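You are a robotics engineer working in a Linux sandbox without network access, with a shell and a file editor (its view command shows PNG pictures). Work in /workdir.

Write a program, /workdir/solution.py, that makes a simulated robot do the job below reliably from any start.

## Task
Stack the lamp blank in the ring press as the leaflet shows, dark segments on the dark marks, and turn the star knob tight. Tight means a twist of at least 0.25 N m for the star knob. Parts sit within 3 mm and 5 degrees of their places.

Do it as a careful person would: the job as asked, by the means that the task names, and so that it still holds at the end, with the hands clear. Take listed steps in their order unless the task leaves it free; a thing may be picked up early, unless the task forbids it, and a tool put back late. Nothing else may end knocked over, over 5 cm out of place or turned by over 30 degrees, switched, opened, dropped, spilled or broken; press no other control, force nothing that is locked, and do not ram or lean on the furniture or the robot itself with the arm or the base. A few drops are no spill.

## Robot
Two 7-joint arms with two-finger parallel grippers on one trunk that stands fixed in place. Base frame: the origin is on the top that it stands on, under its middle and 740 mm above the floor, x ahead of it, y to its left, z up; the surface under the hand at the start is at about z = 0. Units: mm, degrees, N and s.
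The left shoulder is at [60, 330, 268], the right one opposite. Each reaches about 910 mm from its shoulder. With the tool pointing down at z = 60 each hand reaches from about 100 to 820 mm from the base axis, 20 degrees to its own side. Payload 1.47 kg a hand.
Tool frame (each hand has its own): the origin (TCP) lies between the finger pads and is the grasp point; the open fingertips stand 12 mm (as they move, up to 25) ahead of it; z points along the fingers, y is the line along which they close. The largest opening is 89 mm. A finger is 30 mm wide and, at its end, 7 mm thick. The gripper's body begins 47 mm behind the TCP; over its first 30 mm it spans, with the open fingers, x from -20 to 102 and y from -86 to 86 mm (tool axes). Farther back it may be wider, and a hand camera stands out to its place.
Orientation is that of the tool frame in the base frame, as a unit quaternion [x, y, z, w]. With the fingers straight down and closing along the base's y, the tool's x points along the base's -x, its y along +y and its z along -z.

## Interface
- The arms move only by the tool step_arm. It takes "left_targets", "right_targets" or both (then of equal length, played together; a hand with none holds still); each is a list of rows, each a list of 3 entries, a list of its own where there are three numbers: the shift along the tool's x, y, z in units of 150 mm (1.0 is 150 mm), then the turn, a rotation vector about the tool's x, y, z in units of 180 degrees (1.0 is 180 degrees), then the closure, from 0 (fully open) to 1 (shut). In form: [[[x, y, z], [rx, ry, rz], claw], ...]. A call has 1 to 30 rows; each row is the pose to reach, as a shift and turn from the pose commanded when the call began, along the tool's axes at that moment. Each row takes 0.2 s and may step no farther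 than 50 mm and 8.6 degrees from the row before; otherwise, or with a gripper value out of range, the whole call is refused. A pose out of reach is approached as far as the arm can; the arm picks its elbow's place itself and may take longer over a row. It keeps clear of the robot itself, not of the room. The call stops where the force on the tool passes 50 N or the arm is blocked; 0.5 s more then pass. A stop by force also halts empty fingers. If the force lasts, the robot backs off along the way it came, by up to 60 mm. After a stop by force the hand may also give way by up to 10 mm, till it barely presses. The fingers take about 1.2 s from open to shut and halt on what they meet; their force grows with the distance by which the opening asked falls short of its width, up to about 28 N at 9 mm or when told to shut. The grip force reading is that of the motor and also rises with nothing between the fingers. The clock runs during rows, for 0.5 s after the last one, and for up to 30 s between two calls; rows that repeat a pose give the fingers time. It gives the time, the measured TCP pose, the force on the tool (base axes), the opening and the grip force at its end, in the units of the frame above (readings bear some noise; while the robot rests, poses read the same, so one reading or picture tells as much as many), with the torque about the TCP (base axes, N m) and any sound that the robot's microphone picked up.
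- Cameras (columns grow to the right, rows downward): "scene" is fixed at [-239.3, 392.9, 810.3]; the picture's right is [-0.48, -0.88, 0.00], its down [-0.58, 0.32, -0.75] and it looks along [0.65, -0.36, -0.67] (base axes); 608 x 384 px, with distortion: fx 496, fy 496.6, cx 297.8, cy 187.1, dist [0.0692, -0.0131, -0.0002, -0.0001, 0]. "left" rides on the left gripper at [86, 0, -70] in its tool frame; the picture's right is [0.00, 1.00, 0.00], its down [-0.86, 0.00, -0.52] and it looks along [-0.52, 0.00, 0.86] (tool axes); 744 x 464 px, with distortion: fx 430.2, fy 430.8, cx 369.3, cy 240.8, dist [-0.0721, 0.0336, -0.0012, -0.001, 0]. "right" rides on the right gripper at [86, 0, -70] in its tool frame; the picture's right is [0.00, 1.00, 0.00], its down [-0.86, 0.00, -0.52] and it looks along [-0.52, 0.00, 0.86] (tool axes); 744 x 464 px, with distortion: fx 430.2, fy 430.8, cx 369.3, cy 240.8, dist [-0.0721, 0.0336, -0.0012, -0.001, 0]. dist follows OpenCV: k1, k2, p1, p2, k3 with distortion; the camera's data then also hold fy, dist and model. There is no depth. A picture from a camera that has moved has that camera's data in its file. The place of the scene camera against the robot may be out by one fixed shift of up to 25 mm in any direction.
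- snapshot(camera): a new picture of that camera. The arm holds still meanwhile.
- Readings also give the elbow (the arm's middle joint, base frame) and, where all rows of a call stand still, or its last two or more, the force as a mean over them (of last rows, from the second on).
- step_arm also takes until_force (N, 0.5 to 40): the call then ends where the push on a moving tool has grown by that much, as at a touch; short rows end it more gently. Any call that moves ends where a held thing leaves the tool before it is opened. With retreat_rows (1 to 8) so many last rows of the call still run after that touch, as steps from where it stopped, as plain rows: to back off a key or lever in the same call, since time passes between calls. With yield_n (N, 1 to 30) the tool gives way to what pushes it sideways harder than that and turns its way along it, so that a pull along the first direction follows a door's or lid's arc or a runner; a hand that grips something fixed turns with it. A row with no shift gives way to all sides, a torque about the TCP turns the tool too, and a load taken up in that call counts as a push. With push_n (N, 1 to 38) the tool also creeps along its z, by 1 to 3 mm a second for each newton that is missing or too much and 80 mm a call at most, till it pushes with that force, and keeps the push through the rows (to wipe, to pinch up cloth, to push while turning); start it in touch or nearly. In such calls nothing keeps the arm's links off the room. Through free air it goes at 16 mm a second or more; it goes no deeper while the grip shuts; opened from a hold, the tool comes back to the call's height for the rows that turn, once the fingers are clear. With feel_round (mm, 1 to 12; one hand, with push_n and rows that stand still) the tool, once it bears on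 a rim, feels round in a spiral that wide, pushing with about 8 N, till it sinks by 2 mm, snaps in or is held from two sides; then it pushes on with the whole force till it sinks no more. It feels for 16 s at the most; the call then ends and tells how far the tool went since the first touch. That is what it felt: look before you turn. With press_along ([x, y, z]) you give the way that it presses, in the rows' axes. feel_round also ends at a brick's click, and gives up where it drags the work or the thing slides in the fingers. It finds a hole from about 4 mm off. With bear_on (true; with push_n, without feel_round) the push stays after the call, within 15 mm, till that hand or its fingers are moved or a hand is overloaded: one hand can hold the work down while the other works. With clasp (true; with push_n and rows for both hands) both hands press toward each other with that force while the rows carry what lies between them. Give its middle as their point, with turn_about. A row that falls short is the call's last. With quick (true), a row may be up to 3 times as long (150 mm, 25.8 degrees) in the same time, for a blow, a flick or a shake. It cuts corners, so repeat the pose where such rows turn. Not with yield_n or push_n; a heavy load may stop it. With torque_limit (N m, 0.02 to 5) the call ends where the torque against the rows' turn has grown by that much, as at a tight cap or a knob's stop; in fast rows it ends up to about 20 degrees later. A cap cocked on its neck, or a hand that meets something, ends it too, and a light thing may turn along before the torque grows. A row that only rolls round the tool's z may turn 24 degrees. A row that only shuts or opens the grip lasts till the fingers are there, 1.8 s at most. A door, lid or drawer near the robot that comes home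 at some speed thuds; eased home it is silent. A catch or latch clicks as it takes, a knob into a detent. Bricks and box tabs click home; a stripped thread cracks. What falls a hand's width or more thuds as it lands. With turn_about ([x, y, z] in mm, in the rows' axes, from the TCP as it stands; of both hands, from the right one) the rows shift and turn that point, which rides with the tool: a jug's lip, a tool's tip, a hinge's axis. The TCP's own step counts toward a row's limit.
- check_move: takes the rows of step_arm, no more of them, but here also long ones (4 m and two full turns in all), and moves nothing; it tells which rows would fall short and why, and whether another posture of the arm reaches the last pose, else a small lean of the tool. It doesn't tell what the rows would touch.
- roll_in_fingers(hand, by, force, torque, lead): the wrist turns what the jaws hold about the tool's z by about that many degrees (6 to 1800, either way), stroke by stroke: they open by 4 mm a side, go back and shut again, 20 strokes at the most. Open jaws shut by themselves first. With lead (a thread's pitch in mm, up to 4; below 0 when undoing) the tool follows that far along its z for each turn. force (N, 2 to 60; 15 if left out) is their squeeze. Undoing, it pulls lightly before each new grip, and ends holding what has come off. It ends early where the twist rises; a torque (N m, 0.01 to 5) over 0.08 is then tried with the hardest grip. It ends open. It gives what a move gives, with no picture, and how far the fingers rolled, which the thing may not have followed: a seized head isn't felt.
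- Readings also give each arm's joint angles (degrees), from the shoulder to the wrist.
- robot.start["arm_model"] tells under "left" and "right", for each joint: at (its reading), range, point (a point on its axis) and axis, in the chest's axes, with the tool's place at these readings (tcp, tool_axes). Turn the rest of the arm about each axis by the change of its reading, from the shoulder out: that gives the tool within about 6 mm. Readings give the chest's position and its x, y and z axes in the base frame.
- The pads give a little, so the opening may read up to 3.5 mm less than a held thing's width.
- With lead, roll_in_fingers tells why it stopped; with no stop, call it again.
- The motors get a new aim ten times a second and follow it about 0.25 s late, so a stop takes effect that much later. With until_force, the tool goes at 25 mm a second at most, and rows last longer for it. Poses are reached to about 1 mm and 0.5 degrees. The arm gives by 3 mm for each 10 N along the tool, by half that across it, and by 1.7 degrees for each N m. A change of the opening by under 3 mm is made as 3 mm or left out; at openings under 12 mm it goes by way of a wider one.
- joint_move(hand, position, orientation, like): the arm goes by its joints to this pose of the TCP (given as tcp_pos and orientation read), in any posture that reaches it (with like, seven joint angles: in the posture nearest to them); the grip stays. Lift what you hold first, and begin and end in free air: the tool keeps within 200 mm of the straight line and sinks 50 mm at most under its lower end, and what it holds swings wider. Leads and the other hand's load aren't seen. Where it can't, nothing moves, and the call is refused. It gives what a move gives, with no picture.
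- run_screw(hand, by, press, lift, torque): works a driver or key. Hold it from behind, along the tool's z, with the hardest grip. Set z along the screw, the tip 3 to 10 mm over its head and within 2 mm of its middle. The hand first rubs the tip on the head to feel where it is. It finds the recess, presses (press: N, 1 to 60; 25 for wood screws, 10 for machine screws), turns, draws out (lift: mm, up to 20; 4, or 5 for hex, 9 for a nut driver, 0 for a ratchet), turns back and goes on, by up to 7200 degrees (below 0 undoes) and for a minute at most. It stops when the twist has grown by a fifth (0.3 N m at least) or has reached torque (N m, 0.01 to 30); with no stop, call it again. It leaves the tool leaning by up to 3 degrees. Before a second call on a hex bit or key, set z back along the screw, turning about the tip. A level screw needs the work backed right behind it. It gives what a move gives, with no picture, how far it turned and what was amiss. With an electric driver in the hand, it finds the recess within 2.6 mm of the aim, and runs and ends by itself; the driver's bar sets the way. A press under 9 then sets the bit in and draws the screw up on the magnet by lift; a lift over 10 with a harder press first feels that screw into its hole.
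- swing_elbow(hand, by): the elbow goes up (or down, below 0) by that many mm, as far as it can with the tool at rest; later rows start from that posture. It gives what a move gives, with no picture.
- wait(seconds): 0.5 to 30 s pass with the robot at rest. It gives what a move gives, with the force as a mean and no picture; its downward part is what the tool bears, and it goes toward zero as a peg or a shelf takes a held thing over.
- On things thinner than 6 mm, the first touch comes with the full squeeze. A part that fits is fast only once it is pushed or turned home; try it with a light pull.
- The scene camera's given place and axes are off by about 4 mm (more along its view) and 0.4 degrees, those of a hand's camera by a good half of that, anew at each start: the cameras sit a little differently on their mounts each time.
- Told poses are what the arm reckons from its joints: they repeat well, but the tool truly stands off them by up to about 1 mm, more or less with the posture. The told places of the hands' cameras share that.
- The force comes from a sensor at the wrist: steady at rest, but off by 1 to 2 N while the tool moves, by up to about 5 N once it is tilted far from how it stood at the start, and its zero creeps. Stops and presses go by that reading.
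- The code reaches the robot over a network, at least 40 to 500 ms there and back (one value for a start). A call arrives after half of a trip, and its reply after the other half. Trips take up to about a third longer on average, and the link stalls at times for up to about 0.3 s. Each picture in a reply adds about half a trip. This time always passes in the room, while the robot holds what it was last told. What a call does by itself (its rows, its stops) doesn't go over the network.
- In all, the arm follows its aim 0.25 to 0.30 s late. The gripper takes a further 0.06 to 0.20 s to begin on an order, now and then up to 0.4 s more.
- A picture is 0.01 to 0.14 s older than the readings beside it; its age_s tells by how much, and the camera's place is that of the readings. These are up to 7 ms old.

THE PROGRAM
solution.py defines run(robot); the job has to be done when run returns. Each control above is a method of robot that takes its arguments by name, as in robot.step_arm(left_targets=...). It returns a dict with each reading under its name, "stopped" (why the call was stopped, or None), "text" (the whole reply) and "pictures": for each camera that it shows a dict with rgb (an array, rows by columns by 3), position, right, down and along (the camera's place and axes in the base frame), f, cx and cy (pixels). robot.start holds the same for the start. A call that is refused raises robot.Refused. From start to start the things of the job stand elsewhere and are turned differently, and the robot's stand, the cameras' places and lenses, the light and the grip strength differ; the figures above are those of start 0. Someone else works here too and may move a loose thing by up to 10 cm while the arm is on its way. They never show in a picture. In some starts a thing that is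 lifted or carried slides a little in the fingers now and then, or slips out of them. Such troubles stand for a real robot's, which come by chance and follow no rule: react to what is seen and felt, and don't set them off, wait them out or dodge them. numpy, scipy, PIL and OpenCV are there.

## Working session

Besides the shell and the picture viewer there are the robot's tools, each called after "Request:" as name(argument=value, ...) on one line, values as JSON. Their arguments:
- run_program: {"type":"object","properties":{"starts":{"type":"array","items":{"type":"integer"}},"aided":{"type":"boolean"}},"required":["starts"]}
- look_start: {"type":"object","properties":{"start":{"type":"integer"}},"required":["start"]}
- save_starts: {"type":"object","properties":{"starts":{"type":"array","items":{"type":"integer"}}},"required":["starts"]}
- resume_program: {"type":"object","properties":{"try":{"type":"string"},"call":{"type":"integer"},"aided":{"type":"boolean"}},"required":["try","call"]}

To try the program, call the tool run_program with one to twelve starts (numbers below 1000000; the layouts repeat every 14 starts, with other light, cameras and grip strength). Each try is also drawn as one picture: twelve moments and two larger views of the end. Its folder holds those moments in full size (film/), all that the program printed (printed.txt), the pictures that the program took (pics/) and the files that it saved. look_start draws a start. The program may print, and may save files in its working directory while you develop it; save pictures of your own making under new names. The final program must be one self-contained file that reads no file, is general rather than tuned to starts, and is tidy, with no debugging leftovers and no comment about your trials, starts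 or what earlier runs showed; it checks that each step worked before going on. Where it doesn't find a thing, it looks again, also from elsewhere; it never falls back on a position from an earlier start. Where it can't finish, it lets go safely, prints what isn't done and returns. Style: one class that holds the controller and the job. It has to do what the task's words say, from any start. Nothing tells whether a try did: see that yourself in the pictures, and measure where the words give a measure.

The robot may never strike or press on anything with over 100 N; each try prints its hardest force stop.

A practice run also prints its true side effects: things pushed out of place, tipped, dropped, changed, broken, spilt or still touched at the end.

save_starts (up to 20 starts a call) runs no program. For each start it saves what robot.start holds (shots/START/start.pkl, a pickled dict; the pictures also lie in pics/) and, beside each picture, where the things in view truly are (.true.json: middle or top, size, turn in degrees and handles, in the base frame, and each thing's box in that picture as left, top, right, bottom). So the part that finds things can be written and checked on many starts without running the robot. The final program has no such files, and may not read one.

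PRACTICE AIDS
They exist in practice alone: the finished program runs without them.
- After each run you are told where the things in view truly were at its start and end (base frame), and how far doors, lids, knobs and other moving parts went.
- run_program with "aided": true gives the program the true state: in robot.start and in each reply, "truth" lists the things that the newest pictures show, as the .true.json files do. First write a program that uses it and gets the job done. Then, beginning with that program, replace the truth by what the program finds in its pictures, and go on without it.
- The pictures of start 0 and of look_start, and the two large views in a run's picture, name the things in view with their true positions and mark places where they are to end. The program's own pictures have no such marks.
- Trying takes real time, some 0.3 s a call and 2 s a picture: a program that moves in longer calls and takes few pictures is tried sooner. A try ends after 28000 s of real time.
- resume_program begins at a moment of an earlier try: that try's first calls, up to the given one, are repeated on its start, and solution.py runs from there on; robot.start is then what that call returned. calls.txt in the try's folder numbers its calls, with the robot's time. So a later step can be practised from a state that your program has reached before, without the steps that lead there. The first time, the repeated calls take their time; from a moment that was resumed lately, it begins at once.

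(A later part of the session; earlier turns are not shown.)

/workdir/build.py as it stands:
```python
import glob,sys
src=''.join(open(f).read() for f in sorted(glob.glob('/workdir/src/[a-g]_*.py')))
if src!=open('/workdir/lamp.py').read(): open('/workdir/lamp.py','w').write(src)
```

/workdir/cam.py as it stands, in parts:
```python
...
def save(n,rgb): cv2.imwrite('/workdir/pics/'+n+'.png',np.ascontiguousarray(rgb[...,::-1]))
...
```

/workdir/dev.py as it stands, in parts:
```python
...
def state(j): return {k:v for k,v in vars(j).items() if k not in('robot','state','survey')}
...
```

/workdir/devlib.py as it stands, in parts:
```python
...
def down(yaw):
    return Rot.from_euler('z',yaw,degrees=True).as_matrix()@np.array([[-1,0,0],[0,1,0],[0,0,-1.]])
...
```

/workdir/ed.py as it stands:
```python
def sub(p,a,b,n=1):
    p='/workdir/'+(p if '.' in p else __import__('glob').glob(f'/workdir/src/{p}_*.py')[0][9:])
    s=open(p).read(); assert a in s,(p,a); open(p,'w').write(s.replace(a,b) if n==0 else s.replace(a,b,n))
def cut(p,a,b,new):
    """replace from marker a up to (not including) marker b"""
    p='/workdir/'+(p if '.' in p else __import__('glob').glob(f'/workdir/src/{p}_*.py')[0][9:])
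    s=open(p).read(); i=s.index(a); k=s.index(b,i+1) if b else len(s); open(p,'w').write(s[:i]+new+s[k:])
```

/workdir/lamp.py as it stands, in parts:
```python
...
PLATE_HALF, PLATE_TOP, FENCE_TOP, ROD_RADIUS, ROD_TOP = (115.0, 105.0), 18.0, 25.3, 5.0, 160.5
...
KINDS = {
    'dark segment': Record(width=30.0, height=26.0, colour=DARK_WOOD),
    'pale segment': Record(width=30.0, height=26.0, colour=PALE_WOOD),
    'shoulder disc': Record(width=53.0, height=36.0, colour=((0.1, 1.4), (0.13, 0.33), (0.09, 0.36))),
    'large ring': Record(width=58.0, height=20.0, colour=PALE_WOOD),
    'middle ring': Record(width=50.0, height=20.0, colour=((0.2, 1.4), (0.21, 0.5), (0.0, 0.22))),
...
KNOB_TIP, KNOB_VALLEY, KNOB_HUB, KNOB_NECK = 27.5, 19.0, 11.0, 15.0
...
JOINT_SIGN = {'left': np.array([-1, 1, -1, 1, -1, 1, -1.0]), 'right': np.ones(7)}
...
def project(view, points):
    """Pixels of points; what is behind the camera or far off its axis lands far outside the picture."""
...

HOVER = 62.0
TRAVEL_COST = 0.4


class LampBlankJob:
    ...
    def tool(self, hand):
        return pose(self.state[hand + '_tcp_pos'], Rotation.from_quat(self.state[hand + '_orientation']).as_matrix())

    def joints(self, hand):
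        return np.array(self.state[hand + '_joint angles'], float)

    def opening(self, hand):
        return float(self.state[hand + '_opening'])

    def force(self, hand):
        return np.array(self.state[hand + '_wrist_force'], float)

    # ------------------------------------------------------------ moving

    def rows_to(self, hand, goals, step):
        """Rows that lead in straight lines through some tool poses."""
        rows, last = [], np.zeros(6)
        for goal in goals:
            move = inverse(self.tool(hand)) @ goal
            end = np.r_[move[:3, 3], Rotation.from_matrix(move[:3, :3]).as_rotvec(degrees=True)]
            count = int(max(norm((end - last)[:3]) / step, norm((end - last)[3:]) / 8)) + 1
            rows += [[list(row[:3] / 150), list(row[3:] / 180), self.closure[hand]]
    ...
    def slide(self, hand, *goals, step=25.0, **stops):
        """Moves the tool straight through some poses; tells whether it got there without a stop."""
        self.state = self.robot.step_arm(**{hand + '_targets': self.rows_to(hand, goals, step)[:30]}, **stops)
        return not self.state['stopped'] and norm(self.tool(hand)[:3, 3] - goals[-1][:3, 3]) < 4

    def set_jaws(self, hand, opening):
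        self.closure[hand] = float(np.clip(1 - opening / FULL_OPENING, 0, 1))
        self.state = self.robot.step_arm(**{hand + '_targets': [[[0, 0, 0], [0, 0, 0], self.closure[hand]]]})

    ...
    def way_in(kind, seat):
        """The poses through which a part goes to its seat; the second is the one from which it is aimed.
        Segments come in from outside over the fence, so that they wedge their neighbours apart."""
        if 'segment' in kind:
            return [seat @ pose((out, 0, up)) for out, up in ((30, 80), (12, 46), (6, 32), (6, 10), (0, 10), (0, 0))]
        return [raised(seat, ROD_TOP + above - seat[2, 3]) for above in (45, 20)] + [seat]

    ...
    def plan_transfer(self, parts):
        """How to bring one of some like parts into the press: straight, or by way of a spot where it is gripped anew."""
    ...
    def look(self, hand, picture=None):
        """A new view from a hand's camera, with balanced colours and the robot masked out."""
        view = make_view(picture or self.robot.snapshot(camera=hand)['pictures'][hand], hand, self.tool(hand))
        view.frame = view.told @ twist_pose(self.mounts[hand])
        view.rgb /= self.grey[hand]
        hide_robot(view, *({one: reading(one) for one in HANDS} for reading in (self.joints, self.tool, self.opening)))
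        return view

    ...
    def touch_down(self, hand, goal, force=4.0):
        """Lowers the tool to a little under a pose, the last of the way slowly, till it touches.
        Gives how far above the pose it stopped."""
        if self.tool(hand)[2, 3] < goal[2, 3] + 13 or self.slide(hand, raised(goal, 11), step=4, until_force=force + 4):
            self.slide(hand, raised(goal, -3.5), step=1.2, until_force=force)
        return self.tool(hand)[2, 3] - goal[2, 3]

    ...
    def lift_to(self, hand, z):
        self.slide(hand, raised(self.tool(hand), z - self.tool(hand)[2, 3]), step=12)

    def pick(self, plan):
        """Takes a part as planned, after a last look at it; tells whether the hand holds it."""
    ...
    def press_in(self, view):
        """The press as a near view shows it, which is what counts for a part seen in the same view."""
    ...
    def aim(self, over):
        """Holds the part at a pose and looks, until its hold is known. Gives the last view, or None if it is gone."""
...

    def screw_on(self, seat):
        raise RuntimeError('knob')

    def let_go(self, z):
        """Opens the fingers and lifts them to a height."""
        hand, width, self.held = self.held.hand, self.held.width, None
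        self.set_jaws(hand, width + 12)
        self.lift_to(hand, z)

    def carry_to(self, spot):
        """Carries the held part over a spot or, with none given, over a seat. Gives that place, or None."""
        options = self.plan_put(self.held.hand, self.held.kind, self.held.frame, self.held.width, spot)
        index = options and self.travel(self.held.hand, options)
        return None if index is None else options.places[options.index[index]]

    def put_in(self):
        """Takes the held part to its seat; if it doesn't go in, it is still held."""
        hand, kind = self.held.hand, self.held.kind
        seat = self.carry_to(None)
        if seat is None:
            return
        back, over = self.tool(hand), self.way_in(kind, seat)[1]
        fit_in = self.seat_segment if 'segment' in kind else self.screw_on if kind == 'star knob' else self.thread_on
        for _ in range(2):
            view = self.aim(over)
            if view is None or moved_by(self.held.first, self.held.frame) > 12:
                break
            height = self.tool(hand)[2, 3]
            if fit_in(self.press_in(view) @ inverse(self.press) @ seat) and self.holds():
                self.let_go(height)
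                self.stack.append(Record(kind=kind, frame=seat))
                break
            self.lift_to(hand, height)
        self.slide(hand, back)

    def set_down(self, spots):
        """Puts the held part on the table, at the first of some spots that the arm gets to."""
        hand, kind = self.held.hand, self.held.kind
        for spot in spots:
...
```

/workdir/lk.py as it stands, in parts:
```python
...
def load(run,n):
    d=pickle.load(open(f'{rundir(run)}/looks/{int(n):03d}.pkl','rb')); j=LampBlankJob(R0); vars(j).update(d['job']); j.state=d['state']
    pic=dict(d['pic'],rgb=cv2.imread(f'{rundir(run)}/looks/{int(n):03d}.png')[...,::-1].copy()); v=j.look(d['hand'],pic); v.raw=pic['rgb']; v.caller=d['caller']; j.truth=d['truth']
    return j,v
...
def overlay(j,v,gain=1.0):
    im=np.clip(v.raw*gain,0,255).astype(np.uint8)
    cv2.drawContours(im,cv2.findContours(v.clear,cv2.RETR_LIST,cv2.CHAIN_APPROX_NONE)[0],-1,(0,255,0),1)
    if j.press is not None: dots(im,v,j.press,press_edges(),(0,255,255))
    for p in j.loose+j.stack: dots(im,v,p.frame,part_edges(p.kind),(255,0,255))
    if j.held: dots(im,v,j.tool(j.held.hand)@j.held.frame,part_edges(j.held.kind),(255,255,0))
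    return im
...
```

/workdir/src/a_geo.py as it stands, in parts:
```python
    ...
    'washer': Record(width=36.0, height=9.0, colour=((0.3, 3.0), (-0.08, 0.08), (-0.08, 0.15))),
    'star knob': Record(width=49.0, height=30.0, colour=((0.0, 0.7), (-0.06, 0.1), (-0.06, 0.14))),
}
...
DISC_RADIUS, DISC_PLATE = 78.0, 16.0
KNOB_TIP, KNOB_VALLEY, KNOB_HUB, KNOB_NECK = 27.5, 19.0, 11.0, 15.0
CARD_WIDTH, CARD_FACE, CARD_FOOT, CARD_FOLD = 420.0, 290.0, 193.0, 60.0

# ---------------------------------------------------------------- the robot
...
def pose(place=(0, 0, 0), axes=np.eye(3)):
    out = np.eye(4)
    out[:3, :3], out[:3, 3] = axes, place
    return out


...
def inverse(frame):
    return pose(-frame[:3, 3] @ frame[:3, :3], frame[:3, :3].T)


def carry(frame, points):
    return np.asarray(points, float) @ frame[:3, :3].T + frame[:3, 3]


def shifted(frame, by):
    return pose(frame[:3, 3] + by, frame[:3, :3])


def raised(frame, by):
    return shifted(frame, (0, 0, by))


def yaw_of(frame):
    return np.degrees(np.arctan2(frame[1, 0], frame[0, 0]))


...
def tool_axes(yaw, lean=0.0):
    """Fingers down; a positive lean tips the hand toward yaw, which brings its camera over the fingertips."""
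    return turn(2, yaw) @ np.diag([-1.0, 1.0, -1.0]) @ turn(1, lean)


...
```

```bash
cd /workdir && python3 - <<'EOF'
from lk import *
ims=[]
for r,n in (('015_start12',308),):
    j,v=load(r,n); im=overlay(j,v,1.6)
    p=project(v,carry(j.loose[0].frame,(0,0,30))).astype(int)
    raw=np.clip(v.raw*2.0,0,255).astype(np.uint8)
    y0=max(p[1]-100,0);x0=max(p[0]-120,0)
    ims+= [cv2.resize(a[y0:y0+220,x0:x0+240],None,fx=2,fy=2) for a in (raw,im)]
save('a',np.hstack(ims))
EOF
grep -E "step_ . 1 .*g2" runs/015_start6/log.txt | tail -3 | cut -c1-160
```

```text
  #787 t1389 step_ l 1  p[ 69.7 519.4  38. ] F[-1.1 -0.6  0. ] M[  9. -18.   2.] op55.7 g27.8  
  #795 t1402 step_ l 1  p[ 69.7 518.9  37.1] F[-1.  -0.5  0.5] M[  7. -15.   2.] op55.7 g27.7  
  #803 t1415 step_ l 1  p[ 70.  518.8  36.5] F[-1.1 -0.6  0.6] M[  8. -15.   3.] op55.7 g27.0  
```

View /workdir/pics/a.png

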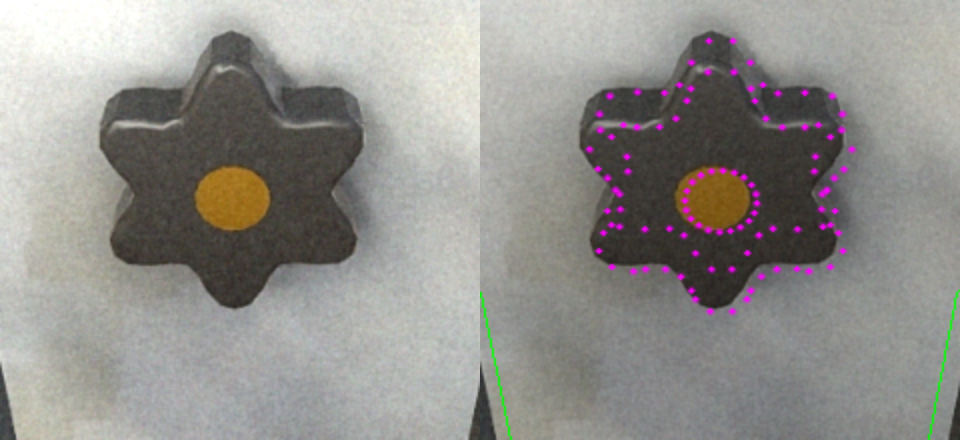

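```bash
cd /workdir && python3 - <<'EOF'
from ed import *
sub('a',"'star knob': Record(width=49.0","'star knob': Record(width=56.0")
EOF
python3 build.py; cat > s2.py <<'EOF'
plan=j.plan_transfer(j.loose); assert j.pick(plan)
hand=j.held.hand
seat=j.carry_to(None); view=j.aim(j.way_in('star knob',seat)[1])
seat=j.press_in(view)@inverse(j.press)@seat
tip=raised(seat,ROD_TOP-seat[2,3])@inverse(j.held.frame)
j.slide(hand,raised(tip,7))
j.slide(hand,raised(tip,-12),step=1.2,until_force=3)
log('depth',tip[2,3]-j.tool(hand)[2,3],j.joints(hand)); log(j.state['text'])
j.look(hand); log([t for t in robot.truth if 'knob' in t['name']])
pickle.dump(state(j),open('knob.pkl','wb'))
EOF
echo '{"state":"/workdir/runs/015_start12/states/305.pkl","script":"/workdir/s2.py"}' > conf.json
```

```text
(no output)
```

Request:
resume_program(try="015_start12", call=305, aided=true)

```text
start 12: the program ran to its end; ended at 538 s after 15 calls; force stops 0; side effects: lamp knob is still touched; picture: runs/016_start12/film.png
truly, at the start (base frame, mm): dark segment middle [406.0, -228.0, 13.0], turned 120.0 degrees; pale segment middle [606.0, -12.0, 13.0], turned -95.0 degrees; dark segment middle [158.0, -143.0, 13.0], turned 60.0 degrees; pale segment middle [486.0, 147.0, 13.0], turned 44.0 degrees; dark segment middle [260.0, -81.0, 13.0], turned 113.0 degrees; pale segment middle [594.0, 85.0, 13.0], turned -46.0 degrees; dark segment middle [75.0, -100.0, 13.0], turned 179.0 degrees; pale segment middle [802.0, -96.0, 13.0], turned 170.0 degrees; shoulder disc middle [205.0, 119.0, 18.0], turned 17.0 degrees; large neck ring middle [681.0, 28.0, 10.0], turned 106.0 degrees; middle neck ring middle [385.0, 149.0, 10.0], turned -69.0 degrees; small neck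 ring middle [637.0, -122.0, 10.0], turned -164.0 degrees; thick washer middle [589.0, 172.0, 5.0], turned -96.0 degrees; star knob middle [249.0, -227.0, 15.0], turned -160.0 degrees; leaflet middle [566.0, 322.0, 133.0], turned 5.0 degrees
truly, at the end (base frame, mm): dark segment middle [500.0, -55.0, 31.0], turned 90.0 degrees; pale segment middle [482.0, -13.0, 31.0], turned 135.0 degrees; dark segment middle [439.0, -115.0, 31.0], turned 0.0 degrees; pale segment middle [482.0, -97.0, 31.0], turned 45.0 degrees; shoulder disc middle [440.0, -54.0, 62.0], turned -3.0 degrees; large neck ring middle [439.0, -55.0, 90.0], turned -170.0 degrees; middle neck ring middle [440.0, -55.0, 110.0], turned -54.0 degrees; small neck ring middle [440.0, -55.0, 130.0], turned -102.0 degrees; thick washer middle [440.0, -55.0, 145.0], turned -16.0 degrees; star knob middle [440.0, -55.0, 173.0], turned -140.0 degrees; leaflet middle [566.0, 322.0, 133.0], turned 5.0 degrees
stack 13 calls 320
```

```bash
cd /workdir && cut -c1-240 runs/016_start12/log.txt | grep -v -E "^(right|chest)" | tail -36; tail -3 runs/016_start12/calls.txt; python3 lk.py 016_start12 $(ls runs/016_start12/looks | grep pkl | tail -2 | cut -c1-3)
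```

```text
pick(plan[left star knob(247.1,-227.6,-0.0 y20.1 t0.0) lean0 w56.0 play18 c84 spotNone]) real450
  #306 t518 step_ l 1  p[ 302.4 -181.8  228.6] F[ 0.4  0.  -0.3] M[-1.  6. -2.] op74.0 g0.1  
  #307 t520 joint l  dq0 p[ 246.7 -228.2   97.1] F[ 0.1 -0.3  0. ] M[ 3.  3. -3.] op74.0 g0.1  
  #308 look left by pick
  upd star knob(249.4,-227.0,-0.0 y20.6 t0.0) by 2.4 true [249.0, -227.0, 15.0] yaw-160 tilt0
  #309 t521 step_ l 1  p[ 249.1 -226.7   76.1] F[ 0.2 -0.2 -0.4] M[ 1.  4. -2.] op74.0 g0.1  
  #310 t524 step_ l 11 {'until_force': 6} p[ 249.8 -226.3   36. ] F[ 0.1 -0.1 -0.5] M[ 0.  1. -3.] op74.0 g0.1  
  #311 t526 step_ l 1  p[ 250.  -226.7   36. ] F[ 0.4 -0.3 -0.2] M[ 1.  4. -3.] op55.6 g22.8  
  #312 t528 step_ l 6  p[ 249.6 -226.4   97. ] F[ 0.3  0.  -0.6] M[-2.  5. -3.] op55.6 g22.3  
  #313 look left by check_hold
 fit_hold change [-0.1  0.3 -0.3 -0.   0.   0. ] world (249.2,-226.2,61.3 y20.6 t0.0) true [250.0, -226.0, 76.0] yaw-159 tilt0
 pick -> True [10s]
  #314 t530 joint l  dq0 p[ 364.8 -150.   167.6] F[ 0.3  0.  -0.7] M[-2.  5. -3.] op55.6 g22.6  
  #315 t532 joint l  dq4 p[441.4 -56.3 240.2] F[ 0.2  0.  -0.6] M[-2.  3. -3.] op55.6 g22.0  
 carry_to[None] -> (441.2,-55.0,149.0 y40.1 t0.0)
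  #316 t533 step_ l 1  p[442.1 -53.9 217.5] F[ 0.2 -0.2 -0.6] M[ 2.  4. -3.] op55.6 g22.0  
  #317 look left by check_hold
 fit_hold change [ 0.4  0.1 -0.4  0.  -0.   0. ] world (442.1,-54.1,182.1 y40.2 t0.1) true [442.0, -53.0, 197.0] yaw-140 tilt0
 press_in[view] -> (439.8,-55.8,-0.5 y0.2 t0.0)
  #318 t535 step_ l 1  p[439.7 -56.  203.3] F[ 0.3 -0.2 -0.7] M[ 2.  6. -3.] op55.6 g22.2  
  #319 t538 step_ l 17 {'until_force': 3} p[440.1 -55.6 193.8] F[ 0.4  0.2 -0.3] M[ 2.  8. -1.] op55.6 g22.6 STOP stopped in row 9 (left hand): the force on the tool changed by as much as was asked 
depth 2.059050730294956 [ 36.6  15.8   9.8 102.9  -3.2  62.   27.7]
t: 537.5
left_tcp_pos: [440.1, -55.6, 193.8]
left_orientation: [0.985, -0.173, -0.002, -0.003]
left_wrist_force: [0.4, 0.2, -0.3]
left_wrist_torque: [0.02, 0.08, -0.01]
left_opening: 55.6
left_grip_force: 22.6
left_joint angles: [36.6, 15.8, 9.8, 102.9, -3.2, 62.0, 27.7]
left_elbow: [158.1, 246.1, 536.3]
left joints allow a turn about the tool's z of: [210.0, -150.0]
stopped in row 9 (left hand): the force on the tool changed by as much as was asked; the commanded pose now lies on the row's line, as far along as the tool got
  #320 look left by <module>
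[{'name': 'star knob', 'centre': [440.0, -55.0, 173.0], 'size': [56.0, 55.0, 30.0], 'yaw': -140.0, 'tilt': 0, 'foot_top_z': [158.0, 188.0]}]
END stack 13 real 470s
318 535.1 s step_arm
319 537.5 s step_arm
320 537.6 s snapshot
```

View /workdir/pics/a.png

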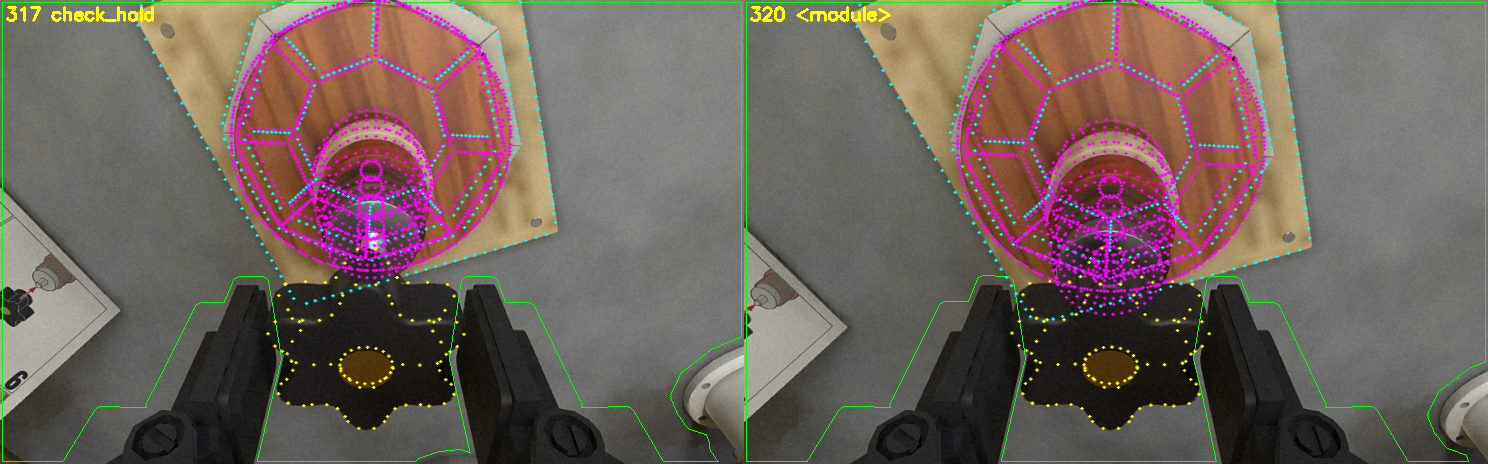

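```bash
cd /workdir && cat > s2a.py <<'EOF'
plan=j.plan_transfer(j.loose); assert j.pick(plan)
hand=j.held.hand
seat=j.carry_to(None); view=j.aim(j.way_in('star knob',seat)[1])
seat=j.press_in(view)@inverse(j.press)@seat
tip=raised(seat,ROD_TOP-seat[2,3])@inverse(j.held.frame)
def tr():
    j.look(hand); log('   TRUE',[(t['centre'],t['yaw'],t['tilt']) for t in robot.truth if 'knob' in t['name']],'depth %.1f'%(tip[2,3]-j.tool(hand)[2,3]),'J7',j.joints(hand)[6])
def roll(by,step=20,dz=0,**k):
    n=int(abs(by)/step)+1
    j.state=robot.step_arm(**{hand+'_targets':[[[0,0,dz*(i+1)/n/150],[0,0,by*(i+1)/n/180],j.closure[hand]] for i in range(n)]},**k)
EOF
cat > s2.py <<'EOF'
exec(open('/workdir/s2a.py').read())
roll(-130)
j.slide(hand,raised(j.tool(hand),tip[2,3]+7-j.tool(hand)[2,3]))
j.slide(hand,raised(j.tool(hand),-19),step=1.2,until_force=3); tr()
for k in range(4):
    roll(80,push_n=4); tr()
j.slide(hand,raised(j.tool(hand),4),step=0.6,until_force=4); tr()
t=time.time()
j.state=robot.roll_in_fingers(hand=hand,by=720,force=15,torque=0.4,lead=1.5); log(j.state['text'][-600:],time.time()-t); tr()
EOF
```

```text
(no output)
```

Request:
resume_program(try="015_start12", call=305, aided=true)

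```text
start 12: the program ran to its end; ended at 599 s after 28 calls; force stops 0; side effects: none; picture: runs/017_start12/film.png
truly, at the start (base frame, mm): dark segment middle [406.0, -228.0, 13.0], turned 120.0 degrees; pale segment middle [606.0, -12.0, 13.0], turned -95.0 degrees; dark segment middle [158.0, -143.0, 13.0], turned 60.0 degrees; pale segment middle [486.0, 147.0, 13.0], turned 44.0 degrees; dark segment middle [260.0, -81.0, 13.0], turned 113.0 degrees; pale segment middle [594.0, 85.0, 13.0], turned -46.0 degrees; dark segment middle [75.0, -100.0, 13.0], turned 179.0 degrees; pale segment middle [802.0, -96.0, 13.0], turned 170.0 degrees; shoulder disc middle [205.0, 119.0, 18.0], turned 17.0 degrees; large neck ring middle [681.0, 28.0, 10.0], turned 106.0 degrees; middle neck ring middle [385.0, 149.0, 10.0], turned -69.0 degrees; small neck ring middle [637.0, -122.0, 10.0], turned -164.0 degrees; thick washer middle [589.0, 172.0, 5.0], turned -96.0 degrees; star knob middle [249.0, -227.0, 15.0], turned -160.0 degrees; leaflet middle [566.0, 322.0, 133.0], turned 5.0 degrees
truly, at the end (base frame, mm): dark segment middle [500.0, -55.0, 31.0], turned 90.0 degrees; pale segment middle [482.0, -13.0, 31.0], turned 135.0 degrees; pale segment middle [397.0, -97.0, 31.0], turned -45.0 degrees; pale segment middle [397.0, -12.0, 31.0], turned -135.0 degrees; dark segment middle [379.0, -54.0, 31.0], turned -90.0 degrees; pale segment middle [482.0, -97.0, 31.0], turned 45.0 degrees; shoulder disc middle [440.0, -54.0, 62.0], turned -3.0 degrees; large neck ring middle [439.0, -55.0, 90.0], turned -170.0 degrees; middle neck ring middle [440.0, -55.0, 110.0], turned -54.0 degrees; small neck ring middle [440.0, -55.0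, 130.0], turned -102.0 degrees; thick washer middle [440.0, -55.0, 145.0], turned -16.0 degrees; star knob middle [440.0, -55.0, 169.0], turned 30.0 degrees; leaflet middle [566.0, 322.0, 133.0], turned 5.0 degrees
stack 13 calls 333
```

```bash
cd /workdir && cut -c1-400 runs/017_start12/log.txt | grep -v -E "^(right|chest)|look" | sed -n '/press_in/,$p'
```

```text
 press_in[view] -> (439.9,-55.7,-0.3 y0.2 t0.0)
  #318 t535 step_ l 7  p[440.4 -54.8 214.9] F[ 0.6 -0.4 -0.6] M[ 6.  9. -3.] op55.6 g22.2  
  #319 t536 step_ l 1  p[440.7 -55.1 203. ] F[ 0.2  0.  -0.6] M[-1.  3. -3.] op55.6 g22.6  
  #320 t538 step_ l 16 {'until_force': 3} p[440.1 -55.7 193.4] F[-0.1 -0.6  0. ] M[-6. -2. -6.] op55.6 g21.8 STOP stopped in row 10 (left hand): the force on the tool changed by as much as was asked 
   TRUE [([440.0, -55.0, 173.0], -10.0, 0)] depth 1.8 J7 154.7
  #322 t540 step_ l 5 {'push_n': 4} p[439.5 -55.6 193. ] F[-3.3 -0.3  3.6] M[1. 5. 1.] op55.6 g22.5  
   TRUE [([440.0, -55.0, 173.0], -90.0, 0)] depth 2.2 J7 76.8
  #324 t542 step_ l 5 {'push_n': 4} p[439.7 -55.1 192.8] F[-4.   0.8  4.4] M[24. -1. -4.] op55.6 g23.3  
   TRUE [([440.0, -55.0, 172.0], -170.0, 0)] depth 2.4 J7 -1.0
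  #326 t544 step_ l 5 {'push_n': 4} p[440.3 -55.  192.1] F[-1.4  0.3  2.4] M[ -3. -18.  -4.] op55.6 g22.4  
   TRUE [([440.0, -55.0, 172.0], 110.0, 0)] depth 3.1 J7 -78.7
  #328 t546 step_ l 5 {'push_n': 4} p[440.6 -55.5 191.8] F[-0.5 -0.5  2.4] M[-2.  6.  0.] op55.6 g22.7  
   TRUE [([440.0, -55.0, 172.0], 30.0, 0)] depth 3.4 J7 -155.7
  #330 t548 step_ l 7 {'until_force': 4} p[440.6 -55.5 191.8] F[ 0.  -0.3 -0.4] M[-2.  4. -4.] op55.6 g22.4 STOP stopped in row 7 (left hand): the force on the tool changed by as much as was asked 
   TRUE [([440.0, -55.0, 172.0], 30.0, 0)] depth 3.4 J7 -155.7
  #332 t599 roll_ l  {'by': 720, 'force': 15, 'torque': 0.4, 'lead': 1.5} p[440.3 -55.3 188.7] F[ 0.3  0.  -0.4] M[-1.  4. -3.] op69.5 g0.2  fingers rolled: 720.0 | strokes: 5
 69.5
left_grip_force: 0.2
left_joint angles: [9.4, 19.8, 40.8, 103.7, -14.6, 61.9, -154.4]
left_elbow: [188.9, 274.0, 530.0]
fingers rolled: 720.0
strokes: 5 34.879525661468506
   TRUE [([440.0, -55.0, 169.0], 30.0, 0)] depth 6.5 J7 -154.4
END stack 13 real 68s
```

```bash
cd /workdir && cat > s2.py <<'EOF'
exec(open('/workdir/s2a.py').read())
roll(-90)
j.slide(hand,raised(j.tool(hand),tip[2,3]+7-j.tool(hand)[2,3]))
j.slide(hand,raised(j.tool(hand),-19),step=1.2,until_force=3); tr()
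roll(230,push_n=4); tr()
j.slide(hand,raised(j.tool(hand),4),step=0.6,until_force=4); tr()
for k in range(2):
    t=time.time()
    j.state=robot.roll_in_fingers(hand=hand,by=1800,force=15,torque=0.35,lead=1.5); log(j.state['text'][-300:],time.time()-t,j.joints(hand)); tr()
j.set_jaws(hand,0); tr()
for lim in (0.3,0.45):
    roll(30,step=1.5,torque_limit=lim); log(j.state['text'][-300:]); tr()
j.set_jaws(hand,70); j.lift_to(hand,260); tr()
EOF
```

```text
(no output)
```

Request:
resume_program(try="015_start12", call=305, aided=true)

```text
start 12: the program ran to its end; ended at 683 s after 33 calls; force stops 0; side effects: lamp leaflet is still touched; picture: runs/018_start12/film.png
truly, at the start (base frame, mm): dark segment middle [406.0, -228.0, 13.0], turned 120.0 degrees; pale segment middle [606.0, -12.0, 13.0], turned -95.0 degrees; dark segment middle [158.0, -143.0, 13.0], turned 60.0 degrees; pale segment middle [486.0, 147.0, 13.0], turned 44.0 degrees; dark segment middle [260.0, -81.0, 13.0], turned 113.0 degrees; pale segment middle [594.0, 85.0, 13.0], turned -46.0 degrees; dark segment middle [75.0, -100.0, 13.0], turned 179.0 degrees; pale segment middle [802.0, -96.0, 13.0], turned 170.0 degrees; shoulder disc middle [205.0, 119.0, 18.0], turned 17.0 degrees; large neck ring middle [681.0, 28.0, 10.0], turned 106.0 degrees; middle neck ring middle [385.0, 149.0, 10.0], turned -69.0 degrees; small neck ring middle [637.0, -122.0, 10.0], turned -164.0 degrees; thick washer middle [589.0, 172.0, 5.0], turned -96.0 degrees; star knob middle [249.0, -227.0, 15.0], turned -160.0 degrees; leaflet middle [566.0, 322.0, 133.0], turned 5.0 degrees
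truly, at the end (base frame, mm): dark segment middle [500.0, -55.0, 31.0], turned 90.0 degrees; pale segment middle [482.0, -13.0, 31.0], turned 135.0 degrees; dark segment middle [440.0, 4.0, 31.0], turned 180.0 degrees; pale segment middle [397.0, -12.0, 31.0], turned -135.0 degrees; pale segment middle [482.0, -97.0, 31.0], turned 45.0 degrees; shoulder disc middle [440.0, -54.0, 62.0], turned -3.0 degrees; large neck ring middle [439.0, -55.0, 90.0], turned -170.0 degrees; middle neck ring middle [440.0, -55.0, 110.0], turned -53.0 degrees; small neck ring middle [440.0, -55.0, 130.0], turned -102.0 degrees; thick washer middle [440.0, -55.0, 144.0], turned -21.0 degrees; star knob middle [440.0, -55.0, 164.0], turned -20.0 degrees; leaflet middle [568.0, 288.0, 133.0], turned 9.0 degrees
stack 13 calls 338
```

```bash
cd /workdir && cut -c1-400 runs/018_start12/log.txt | grep -v -E "^(right|chest)|look" | sed -n '/press_in/,$p'
```

```text
 press_in[view] -> (440.2,-55.7,-0.3 y0.3 t0.0)
  #318 t535 step_ l 5  p[440.6 -55.6 215.2] F[ 0.4  0.1 -0.8] M[-3.  6. -3.] op55.6 g22.3  
  #319 t536 step_ l 1  p[441.  -55.6 202. ] F[ 0.4  0.  -0.8] M[-2.  6. -3.] op55.6 g22.6  
  #320 t538 step_ l 16 {'until_force': 3} p[440.6 -55.6 195.4] F[-0.2  0.1 -0.1] M[ 2.  3. -2.] op55.6 g21.8 STOP stopped in row 8 (left hand): the force on the tool changed by as much as was asked 
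   TRUE [([441.0, -55.0, 175.0], -10.0, 0)] depth -0.3 J7 155.0
  #322 t541 step_ l 12 {'push_n': 4} p[440.  -55.2 192.2] F[-3.6  2.4  3.1] M[ 3.  4. -1.] op55.6 g22.5  
   TRUE [([440.0, -55.0, 172.0], 120.0, 0)] depth 2.9 J7 -69.5
  #324 t543 step_ l 7 {'until_force': 4} p[439.9 -55.2 192.2] F[-2.3  0.4 -3.6] M[-5.  1. -7.] op55.6 g22.5  
   TRUE [([440.0, -55.0, 172.0], 120.0, 0)] depth 2.9 J7 -69.4
  #326 t607 roll_ l  {'by': 1800, 'force': 15, 'torque': 0.35, 'lead': 1.5} p[440.  -55.  189.3] F[ 0.3 -0.1 -0.3] M[ 0.  4. -3.] op69.5 g0.0  fingers rolled: 990.0 | strokes: 7
torque: [0.14, 0.14, -0.01]
fingers rolled: 990.0
strokes: 7 48.329519748687744 [  10.    19.6   40.1  103.4  -14.1   62.2 -155.3]
   TRUE [([440.0, -55.0, 168.0], -151.0, 0)] depth 5.8 J7 -155.3
  #328 t671 roll_ l  {'by': 1800, 'force': 15, 'torque': 0.35, 'lead': 1.5} p[439.3 -55.1 186. ] F[ 0.5  0.  -0.5] M[-2.  6. -4.] op69.5 g0.0  fingers rolled: 920.0 | strokes: 6
torque: [0.17, 0.13, -0.01]
fingers rolled: 920.0
strokes: 6 49.94793725013733 [   5.7   21.2   45.4  103.8  -17.4   62.2 -173.2]
   TRUE [([440.0, -55.0, 164.0], 9.0, 0)] depth 9.1 J7 -173.2
  #330 t672 step_ l 1  p[439.3 -55.1 186.1] F[ 0.6 -0.1 -0.2] M[-4.  8. -2.] op55.6 g22.4  
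   TRUE [([440.0, -55.0, 164.0], 9.0, 0)] depth 9.0 J7 -173.2
  #332 t679 step_ l 21 {'torque_limit': 0.3} p[439.5 -54.9 186. ] F[-0.5 -2.7 -0.4] M[-11. -26.  16.] op55.6 g23.2  the left forearm leant on something, up to 16 N
-31.9, -5.0, 2.1, 115.0, 0.0, 70.0, -119.9]
left joints allow a turn about the tool's z of: [0.0, -360.0]
the left forearm leant on something, up to 16 N
   TRUE [([440.0, -55.0, 164.0], -19.0, 0)] depth 9.1 J7 -175.0
  #334 t680 step_ l 21 {'torque_limit': 0.45} p[439.5 -54.9 186. ] F[-0.1 -1.9 -0.5] M[-20. -18.  -7.] op55.6 g22.1 STOP stopped in row 2 (left hand): the arm was blocked (forearm on something outside) the left forearm leant on something, up to 44 N | hardest press of base, trunk or arm so far: 41 N | stops so far: 1
hest position: [0.0, 0.1, 268.0]
hardest press of base, trunk or arm so far: 41 N
stops so far: 1
stopped in row 2 (left hand): the arm was blocked (forearm on something outside); the commanded pose is now the measured one
   TRUE [([440.0, -55.0, 164.0], -20.0, 0)] depth 9.1 J7 -175.1
  #336 t681 step_ l 1  p[440.5 -54.5 188.5] F[ 0.6 -0.1 -0.3] M[-1.  9. -3.] op69.5 g0.1  the left forearm leant on something, up to 36 N | hardest press of base, trunk or arm so far: 41 N | stops so far: 1
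  #337 t683 step_ l 6  p[441.1 -53.4 258.5] F[ 0.6 -0.1 -0.4] M[-1.  8. -4.] op69.5 g0.0  the left forearm leant on something, up to 29 N | hardest press of base, trunk or arm so far: 41 N | stops so far: 1
   TRUE [([440.0, -55.0, 164.0], -20.0, 0)] depth -63.4 J7 -175.4
END stack 13 real 168s
```

```bash
cd /workdir
cat > p2.py <<'EOF'
from ed import *
sub('a',"KNOB_TIP, KNOB_VALLEY, KNOB_HUB, KNOB_NECK = 27.5, 19.0, 11.0, 15.0\n","KNOB_TIP, KNOB_VALLEY, KNOB_HUB, KNOB_NECK = 27.5, 19.0, 11.0, 15.0\nTHREAD_PITCH, TIGHT, TIGHTENING = 1.5, 0.25, 0.45\n")
sub('f',"HOVER = 62.0\n","HOVER = 62.0\nSTROKE = 200.0\n")
sub('f','''    def set_jaws(self''','''    def roll(self, hand, by, step=21.0, **stops):
        """Turns the tool about its own z, which is clockwise where it points down."""
        angles = np.linspace(0, by, int(abs(by) / step) + 2)[1:]
        rows = [[[0, 0, 0], [0, 0, angle / 180], self.closure[hand]] for angle in angles]
        self.state = self.robot.step_arm(**{hand + '_targets': rows}, **stops)

    def set_jaws(self''')
sub('f','''    # ------------------------------------------------------------ moving
''','''    def twist(self, hand):
        """The torque that resists a clockwise turn about the upright."""
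        return float(self.state[hand + '_wrist_torque'][2])

    def wound(self, hand):
        """The last joint's angle, counted as a roll of the tool."""
        return self.joints(hand)[6] * JOINT_SIGN[hand][6]

    # ------------------------------------------------------------ moving
''')
cut('g','    def screw_on','    def carry_to','''    def screw_on(self, seat):
        """Starts the held knob on the rod with one stroke; tells whether it then withstands a light pull."""
        hand = self.held.hand
        self.roll(hand, -STROKE / 2 - self.wound(hand))
        knob = self.tool(hand) @ self.held.frame
        tip = shifted(self.tool(hand), (*seat[:2, 3], ROD_TOP) - knob[:3, 3])
        self.slide(hand, raised(tip, 7))
        if not -5 < self.touch_down(hand, raised(tip, -2.5), 3) < 5:
            return False
        self.roll(hand, STROKE, push_n=4)
        z = self.tool(hand)[2, 3]
        self.slide(hand, raised(self.tool(hand), 8), step=0.8, until_force=4)
        return self.tool(hand)[2, 3] < z + 4

    def new_stroke(self, hand, z):
        """Lets go of the knob, winds the hand back and grips again at a height."""
        self.set_jaws(hand, KINDS['star knob'].width + 12)
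        self.roll(hand, -STROKE / 2 - self.wound(hand))
        self.slide(hand, pose((*self.axis, z), tool_axes(yaw_of(self.tool(hand)) + 180)))
        self.set_jaws(hand, 0)

    def tighten(self, hand):
        """Runs the knob down the rod stroke by stroke, then turns it slowly until it resists enough."""
        z, self.axis = self.tool(hand)[2, 3], self.tool(hand)[:2, 3]
        for _ in range(16):
            self.new_stroke(hand, z)
            self.roll(hand, STROKE, torque_limit=0.12)
            z -= THREAD_PITCH * (self.wound(hand) + STROKE / 2) / 360
            if self.state['stopped']:
                break

    def let_go(self, hand, width, z):
        """Opens the fingers and lifts them to a height."""
        self.held = None
        self.set_jaws(hand, width + 12)
        self.lift_to(hand, z)

''')
sub('g',"                self.let_go(height)\n                self.stack","                self.let_go(hand, KINDS[kind].width, height)\n                self.stack")
sub('g',"self.let_go(height)","self.let_go(hand, self.held.width, height)")
EOF
python3 p2.py; python3 build.py; cat > s2.py <<'EOF'
exec(open('/workdir/s2a.py').read())
log('J',j.joints(hand))
log(j.screw_on(seat)); tr()
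_r=j.roll
def r(h,by,*a,**k):
    _r(h,by,*a,**k); log('      J',j.joints(h))
j.roll=r
j.tighten(hand); tr()
j.new_stroke(hand,j.tool(hand)[2,3]); log('twist',j.twist(hand))
for k in range(8):
    j.roll(hand,8,step=2); log('twist',j.twist(hand)); tr()
    if j.twist(hand)>0.6: break
j.let_go(hand,56,260); tr()
EOF
```

```text
(no output)
```

Request:
resume_program(try="015_start12", call=305, aided=true)

```text
start 12: the program ran to its end; ended at 638 s after 69 calls; force stops 0; side effects: lamp knob is still touched; picture: runs/019_start12/film.png
truly, at the start (base frame, mm): dark segment middle [406.0, -228.0, 13.0], turned 120.0 degrees; pale segment middle [606.0, -12.0, 13.0], turned -95.0 degrees; dark segment middle [158.0, -143.0, 13.0], turned 60.0 degrees; pale segment middle [486.0, 147.0, 13.0], turned 44.0 degrees; dark segment middle [260.0, -81.0, 13.0], turned 113.0 degrees; pale segment middle [594.0, 85.0, 13.0], turned -46.0 degrees; dark segment middle [75.0, -100.0, 13.0], turned 179.0 degrees; pale segment middle [802.0, -96.0, 13.0], turned 170.0 degrees; shoulder disc middle [205.0, 119.0, 18.0], turned 17.0 degrees; large neck ring middle [681.0, 28.0, 10.0], turned 106.0 degrees; middle neck ring middle [385.0, 149.0, 10.0], turned -69.0 degrees; small neck ring middle [637.0, -122.0, 10.0], turned -164.0 degrees; thick washer middle [589.0, 172.0, 5.0], turned -96.0 degrees; star knob middle [249.0, -227.0, 15.0], turned -160.0 degrees; leaflet middle [566.0, 322.0, 133.0], turned 5.0 degrees
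truly, at the end (base frame, mm): dark segment middle [500.0, -55.0, 31.0], turned 90.0 degrees; pale segment middle [482.0, -13.0, 31.0], turned 135.0 degrees; dark segment middle [439.0, -115.0, 31.0], turned 0.0 degrees; pale segment middle [397.0, -97.0, 31.0], turned -45.0 degrees; pale segment middle [482.0, -97.0, 31.0], turned 45.0 degrees; shoulder disc middle [440.0, -54.0, 62.0], turned -3.0 degrees; large neck ring middle [439.0, -55.0, 90.0], turned -170.0 degrees; middle neck ring middle [440.0, -55.0, 110.0], turned -54.0 degrees; small neck ring middle [440.0, -55.0, 130.0], turned -102.0 degrees; thick washer middle [440.0, -55.0, 144.0], turned -16.0 degrees; star knob middle [440.0, -55.0, 164.0], turned -50.0 degrees; leaflet middle [566.0, 322.0, 133.0], turned 5.0 degrees
^^^^^^^^^^^^^^^^^^^^^^^^^^^^^^^^^^^^^^^^^^^^^^^^^^^^^^^^^^^^^^^^^^^^^^^^^^^^^^^^^^^^^^^^^^^^^^^^^^
_pickle.PicklingError: Can't pickle <function r at 0x7fa21a203c40>: attribute lookup r on dev failed

stack 13 calls 374
```

```bash
cd /workdir && cut -c1-230 runs/019_start12/log.txt | grep -v -E "^(right|chest)|look" | sed -n '/press_in/,$p' > /tmp/l; head -22 /tmp/l; echo ...; tail -50 /tmp/l
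```

```text
 press_in[view] -> (439.9,-55.8,-0.4 y0.2 t0.0)
J [ 37.8  14.5   8.5 101.1  -2.6  64.5  27.3]
  #318 t534 step_ l 4  p[441.  -55.6 214.8] F[ 0.3 -0.1 -0.6] M[ 0.  4. -4.] op55.6 g22.7  
  #319 t535 step_ l 1  p[440.4 -55.3 202.4] F[ 0.4 -0.2 -0.6] M[ 1.  6. -3.] op55.6 g23.2  
  #320 t537 step_ l 11 {'until_force': 3} p[440.1 -55.4 193.2] F[0.3 0.1 0. ] M[-3.  6. -1.] op55.6 g22.6 STOP stopped in row 9 (left hand): the force on the tool changed by as much as was asked 
 touch_down[left (439.8,-55.8,192.9 y53.1 t179.9) 3] -> 0.33
  #321 t540 step_ l 10 {'push_n': 4} p[439.7 -55.2 192.4] F[-1.2  1.3  3.8] M[ 0. 11.  1.] op55.6 g22.5  
  #322 t542 step_ l 10 {'until_force': 4} p[439.6 -55.2 192.4] F[ 0.3  0.2 -0.5] M[-4.  8. -7.] op55.6 g22.9 STOP stopped in row 7 (left hand): the force on the tool changed by as much as was asked 
 screw_on[(439.9,-55.8,148.6 y40.2 t0.0)] -> True [8s]
True
   TRUE [([440.0, -55.0, 172.0], 93.0, 0)] depth 3.0 J7 -95.6
  #324 t543 step_ l 1  p[439.7 -55.2 192.4] F[ 0.3  0.  -0.2] M[-2.  5. -3.] op67.7 g0.0  
  #325 t545 step_ l 10  p[440.1 -55.7 192.6] F[ 0.2  0.  -0.1] M[-1.  3. -3.] op67.7 g0.0  
      J [ 41.6  15.4   4.3 103.4  -1.5  61.2  95.6]
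  #326 t546 step_ l 1  p[439.  -54.9 192.7] F[ 0.2 -0.1 -0.3] M[ 0.  3. -3.] op67.7 g0.1  
  #327 t548 step_ l 1  p[439.7 -55.4 193.1] F[ 2.7 -1.3  1.4] M[ 4.  8. -5.] op57.6 g23.3  
  #328 t551 step_ l 10 {'torque_limit': 0.12} p[439.9 -55.1 192.3] F[ 3.7 -2.  -0.2] M[4. 6. 0.] op57.6 g22.8  
      J [ 20.3  17.   28.1 103.6  -8.9  61.5 -99.9]
  #329 t552 step_ l 1  p[439.2 -55.3 192.5] F[ 0.1  0.1 -0.4] M[-2.  2. -3.] op67.7 g0.0  
  #330 t555 step_ l 10  p[439.4 -55.3 192.1] F[ 0.4 -0.1 -0.2] M[ 1.  7. -3.] op67.7 g0.0  
      J [ 40.1  15.3   5.8 103.8  -1.6  61.1  95.2]
  #331 t555 step_ l 1  p[439.3 -55.3 192.2] F[ 0.4 -0.1 -0.3] M[ 2.  7. -4.] op67.7 g0.0  
...
  #346 t584 step_ l 1  p[439.1 -55.1 188.9] F[ 0.3  0.2 -0.4] M[-3.  5. -3.] op67.7 g0.0  
  #347 t586 step_ l 1  p[439.7 -55.4 189.5] F[-0.1  0.6  2.2] M[-2.  5. -3.] op57.1 g22.8  
  #348 t589 step_ l 10 {'torque_limit': 0.12} p[440.1 -55.2 188.5] F[ 3.  -1.4 -0.2] M[-4. -1. -4.] op57.1 g23.0  
      J [  22.2   16.9   26.   104.    -8.5   60.9 -100.3]
  #349 t590 step_ l 1  p[438.9 -55.  188.7] F[ 0.4  0.  -0.3] M[-2.  6. -3.] op68.0 g0.2  
  #350 t593 step_ l 10  p[439.  -54.9 189. ] F[ 0.7  0.3 -0.4] M[-3.  9. -4.] op68.0 g0.1  
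      J [ 41.8  15.4   3.9 104.   -0.9  60.7  95.4]
  #351 t594 step_ l 1  p[440.3 -54.9 188.1] F[ 0.3  0.  -0.2] M[-2.  3. -3.] op68.0 g0.1  
  #352 t595 step_ l 1  p[440.  -55.1 188.4] F[ 0.5  0.  -0.1] M[ 4.  7. -2.] op56.4 g22.1  
  #353 t599 step_ l 10 {'torque_limit': 0.12} p[439.3 -55.4 187.5] F[ 0.1  0.9 -0.8] M[-31.   7.  -7.] op55.9 g22.5  
      J [ 20.2  17.1  28.1 104.3  -9.2  60.5 -99.2]
  #354 t601 step_ l 1  p[440.  -55.4 188.1] F[ 0.4 -0.1 -0.3] M[ 0.  7. -3.] op68.0 g0.0  
  #355 t604 step_ l 10  p[439.6 -55.8 188. ] F[ 0.2  0.1 -0.2] M[-2.  4. -4.] op68.0 g0.1  
      J [ 40.4  15.5   5.6 104.2  -1.5  60.2  94.9]
  #356 t604 step_ l 1  p[439.8 -54.5 187.9] F[ 0.2  0.1 -0.3] M[-2.  3. -4.] op68.0 g0.1  
  #357 t606 step_ l 1  p[440.  -54.7 188.2] F[-0.3  0.6  2.3] M[ 1.  4. -3.] op57.6 g22.6  
  #358 t609 step_ l 10 {'torque_limit': 0.12} p[439.1 -55.7 187.2] F[-0.1 -2.7 -0.1] M[-22.   0.  -3.] op57.6 g22.6  
      J [  21.5   17.    26.9  104.3   -9.    60.5 -100.2]
  #359 t610 step_ l 1  p[440.2 -55.1 187.6] F[ 0.5  0.  -0.3] M[-2.  7. -3.] op67.7 g0.1  
  #360 t613 step_ l 10  p[440.1 -55.1 187.6] F[ 0.1  0.2 -0.2] M[-4.  2. -5.] op67.7 g0.0  
      J [ 41.5  15.7   4.4 103.8  -1.5  60.8  94.9]
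  #361 t614 step_ l 1  p[440.  -55.1 186.8] F[ 0.4 -0.1 -0.3] M[ 0.  6. -3.] op67.7 g0.1  
  #362 t616 step_ l 1  p[440.2 -55.3 187.1] F[ 0.3 -0.2 -0.3] M[ 2.  3. -4.] op57.1 g22.2  
  #363 t618 step_ l 10 {'torque_limit': 0.12} p[439.4 -55.5 186. ] F[ 0.8 -0.9 -0.5] M[-1.  5. -3.] op57.1 g22.8  
      J [ 19.7  17.3  28.6 104.5  -9.4  60.3 -99.6]
  #364 t620 step_ l 1  p[439.4 -55.5 186. ] F[ 0.3 -0.1 -0.5] M[ 0.  5. -3.] op68.0 g0.1  
  #365 t622 step_ l 10  p[439.8 -54.9 186.9] F[ 0.6 -0.2 -0.1] M[ 0.  9. -4.] op68.0 g0.1  
      J [ 40.1  15.4   5.9 104.5  -1.7  60.   94.7]
  #366 t623 step_ l 1  p[438.9 -54.8 185.4] F[ 0.5  0.1 -0.4] M[-4.  7. -3.] op68.0 g0.0  
  #367 t625 step_ l 1  p[439.7 -55.4 186. ] F[ 3.2 -1.4  1.1] M[ 2. 13. -4.] op56.4 g23.1  
  #368 t628 step_ l 10 {'torque_limit': 0.12} p[439.8 -55.  185.2] F[ 2.9 -0.7 -0.4] M[-35. -13.   0.] op56.4 g23.0  
      J [  21.1   17.1   27.1  104.7   -9.    60.  -100.3]
  #369 t629 step_ l 1  p[438.8 -55.3 185.1] F[ 0.4  0.  -0.5] M[-1.  5. -3.] op68.0 g0.1  
  #370 t632 step_ l 10  p[439.5 -55.  185.4] F[ 0.6 -0.3 -0.5] M[ 2.  8. -3.] op68.0 g0.1  
      J [ 41.4  15.8   4.4 104.   -1.3  60.5  94.7]
  #371 t633 step_ l 1  p[439.4 -55.2 185.3] F[ 0.4 -0.2 -0.4] M[ 1.  5. -3.] op68.0 g0.1  
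  #372 t635 step_ l 1  p[439.6 -55.3 185.4] F[ 0.3 -0.2 -0.3] M[-1.  4. -3.] op57.6 g23.1  
  #373 t638 step_ l 10 {'torque_limit': 0.12} p[439.7 -55.2 184.6] F[1.  0.3 0.1] M[ 10.  19. -20.] op57.6 g22.6 STOP stopped in row 8 (left hand): the torque grew by the amount asked 
      J [ 26.3  16.7  21.3 104.3  -6.9  60.3 -42.7]
 tighten[left] -> None [70s]
Traceback (most recent call last):
  File "/workdir/dev.py", line 107, in run
    if CONF.get('script'): exec(open(CONF['script']).read(),{**globals(),'j':j,'robot':spy})
                           ~~~~^^^^^^^^^^^^^^^^^^^^^^^^^^^^^^^^^^^^^^^^^^^^^^^^^^^^^^^^^^^^^
  File "<string>", line 8, in <module>
  File "<string>", line 7, in tr
    LOOKS.append(pickle.dumps(dict(n=r.n,hand=hand,caller=sys._getframe(1).f_code.co_name,pic={k:x for k,x in r.pic.items() if k!='rgb'},job=state(s),state={k:x for k,x in s.state.items() if k not in('pictures','text')},truth=r.tr
                 ~~~~~~~~~~~~^^^^^^^^^^^^^^^^^^^^^^^^^^^^^^^^^^^^^^^^^^^^^^^^^^^^^^^^^^^^^^^^^^^^^^^^^^^^^^^^^^^^^^^^^^^^^^^^^^^^^^^^^^^^^^^^^^^^^^^^^^^^^^^^^^^^^^^^^^^^^^^^^^^^^^^^^^^^^^^^^^^^^^^^^^^^^^^^^^^^^^^^^^^^^^^^^^^^^^^^^

END stack 13 real 97s
```

```bash
cd /workdir && cat > p2.py <<'EOF'
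from ed import *
sub('f',"STROKE = 200.0\n","STROKE = 210.0\n")
cut('g','    def new_stroke','    def let_go','''    def new_stroke(self, hand, place):
        """Lets go of the knob, winds the hand back by whole faces of the knob and grips again at a place."""
        self.set_jaws(hand, KINDS['star knob'].width + 12)
        self.roll(hand, -30 * round((STROKE / 2 + self.wound(hand)) / 30))
        self.slide(hand, pose(place, tool_axes(yaw_of(self.tool(hand)) + 180)))
        self.set_jaws(hand, 0)

    def tighten(self, hand):
        """Runs the knob down the rod stroke by stroke, then turns it slowly until it resists enough."""
        place = self.tool(hand)[:3, 3]
        for _ in range(16):
            self.new_stroke(hand, place)
            start = self.wound(hand)
            self.roll(hand, STROKE, torque_limit=0.12)
            place[2] -= THREAD_PITCH * (self.wound(hand) - start) / 360
            if self.state['stopped']:
                break
        return place

''')
EOF
python3 p2.py; python3 build.py; cat > s2.py <<'EOF'
exec(open('/workdir/s2a.py').read())
log(j.screw_on(seat)); tr()
place=j.tighten(hand); tr(); log(j.state['text'][-400:])
j.new_stroke(hand,place); log('twist',j.twist(hand)); tr()
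for k in range(14):
    j.roll(hand,5,step=2); log('twist',j.twist(hand),'yaw',yaw_of(j.tool(hand))); tr()
    if j.twist(hand)>0.7: break
j.state=robot.wait(seconds=2); log('twist',j.twist(hand))
j.new_stroke(hand,place); log('twist',j.twist(hand)); tr()
j.roll(hand,20,step=1,torque_limit=0.45); log('twist',j.twist(hand),'yaw',yaw_of(j.tool(hand))); tr()
j.let_go(hand,56,260); tr()
EOF
```

```text
(no output)
```

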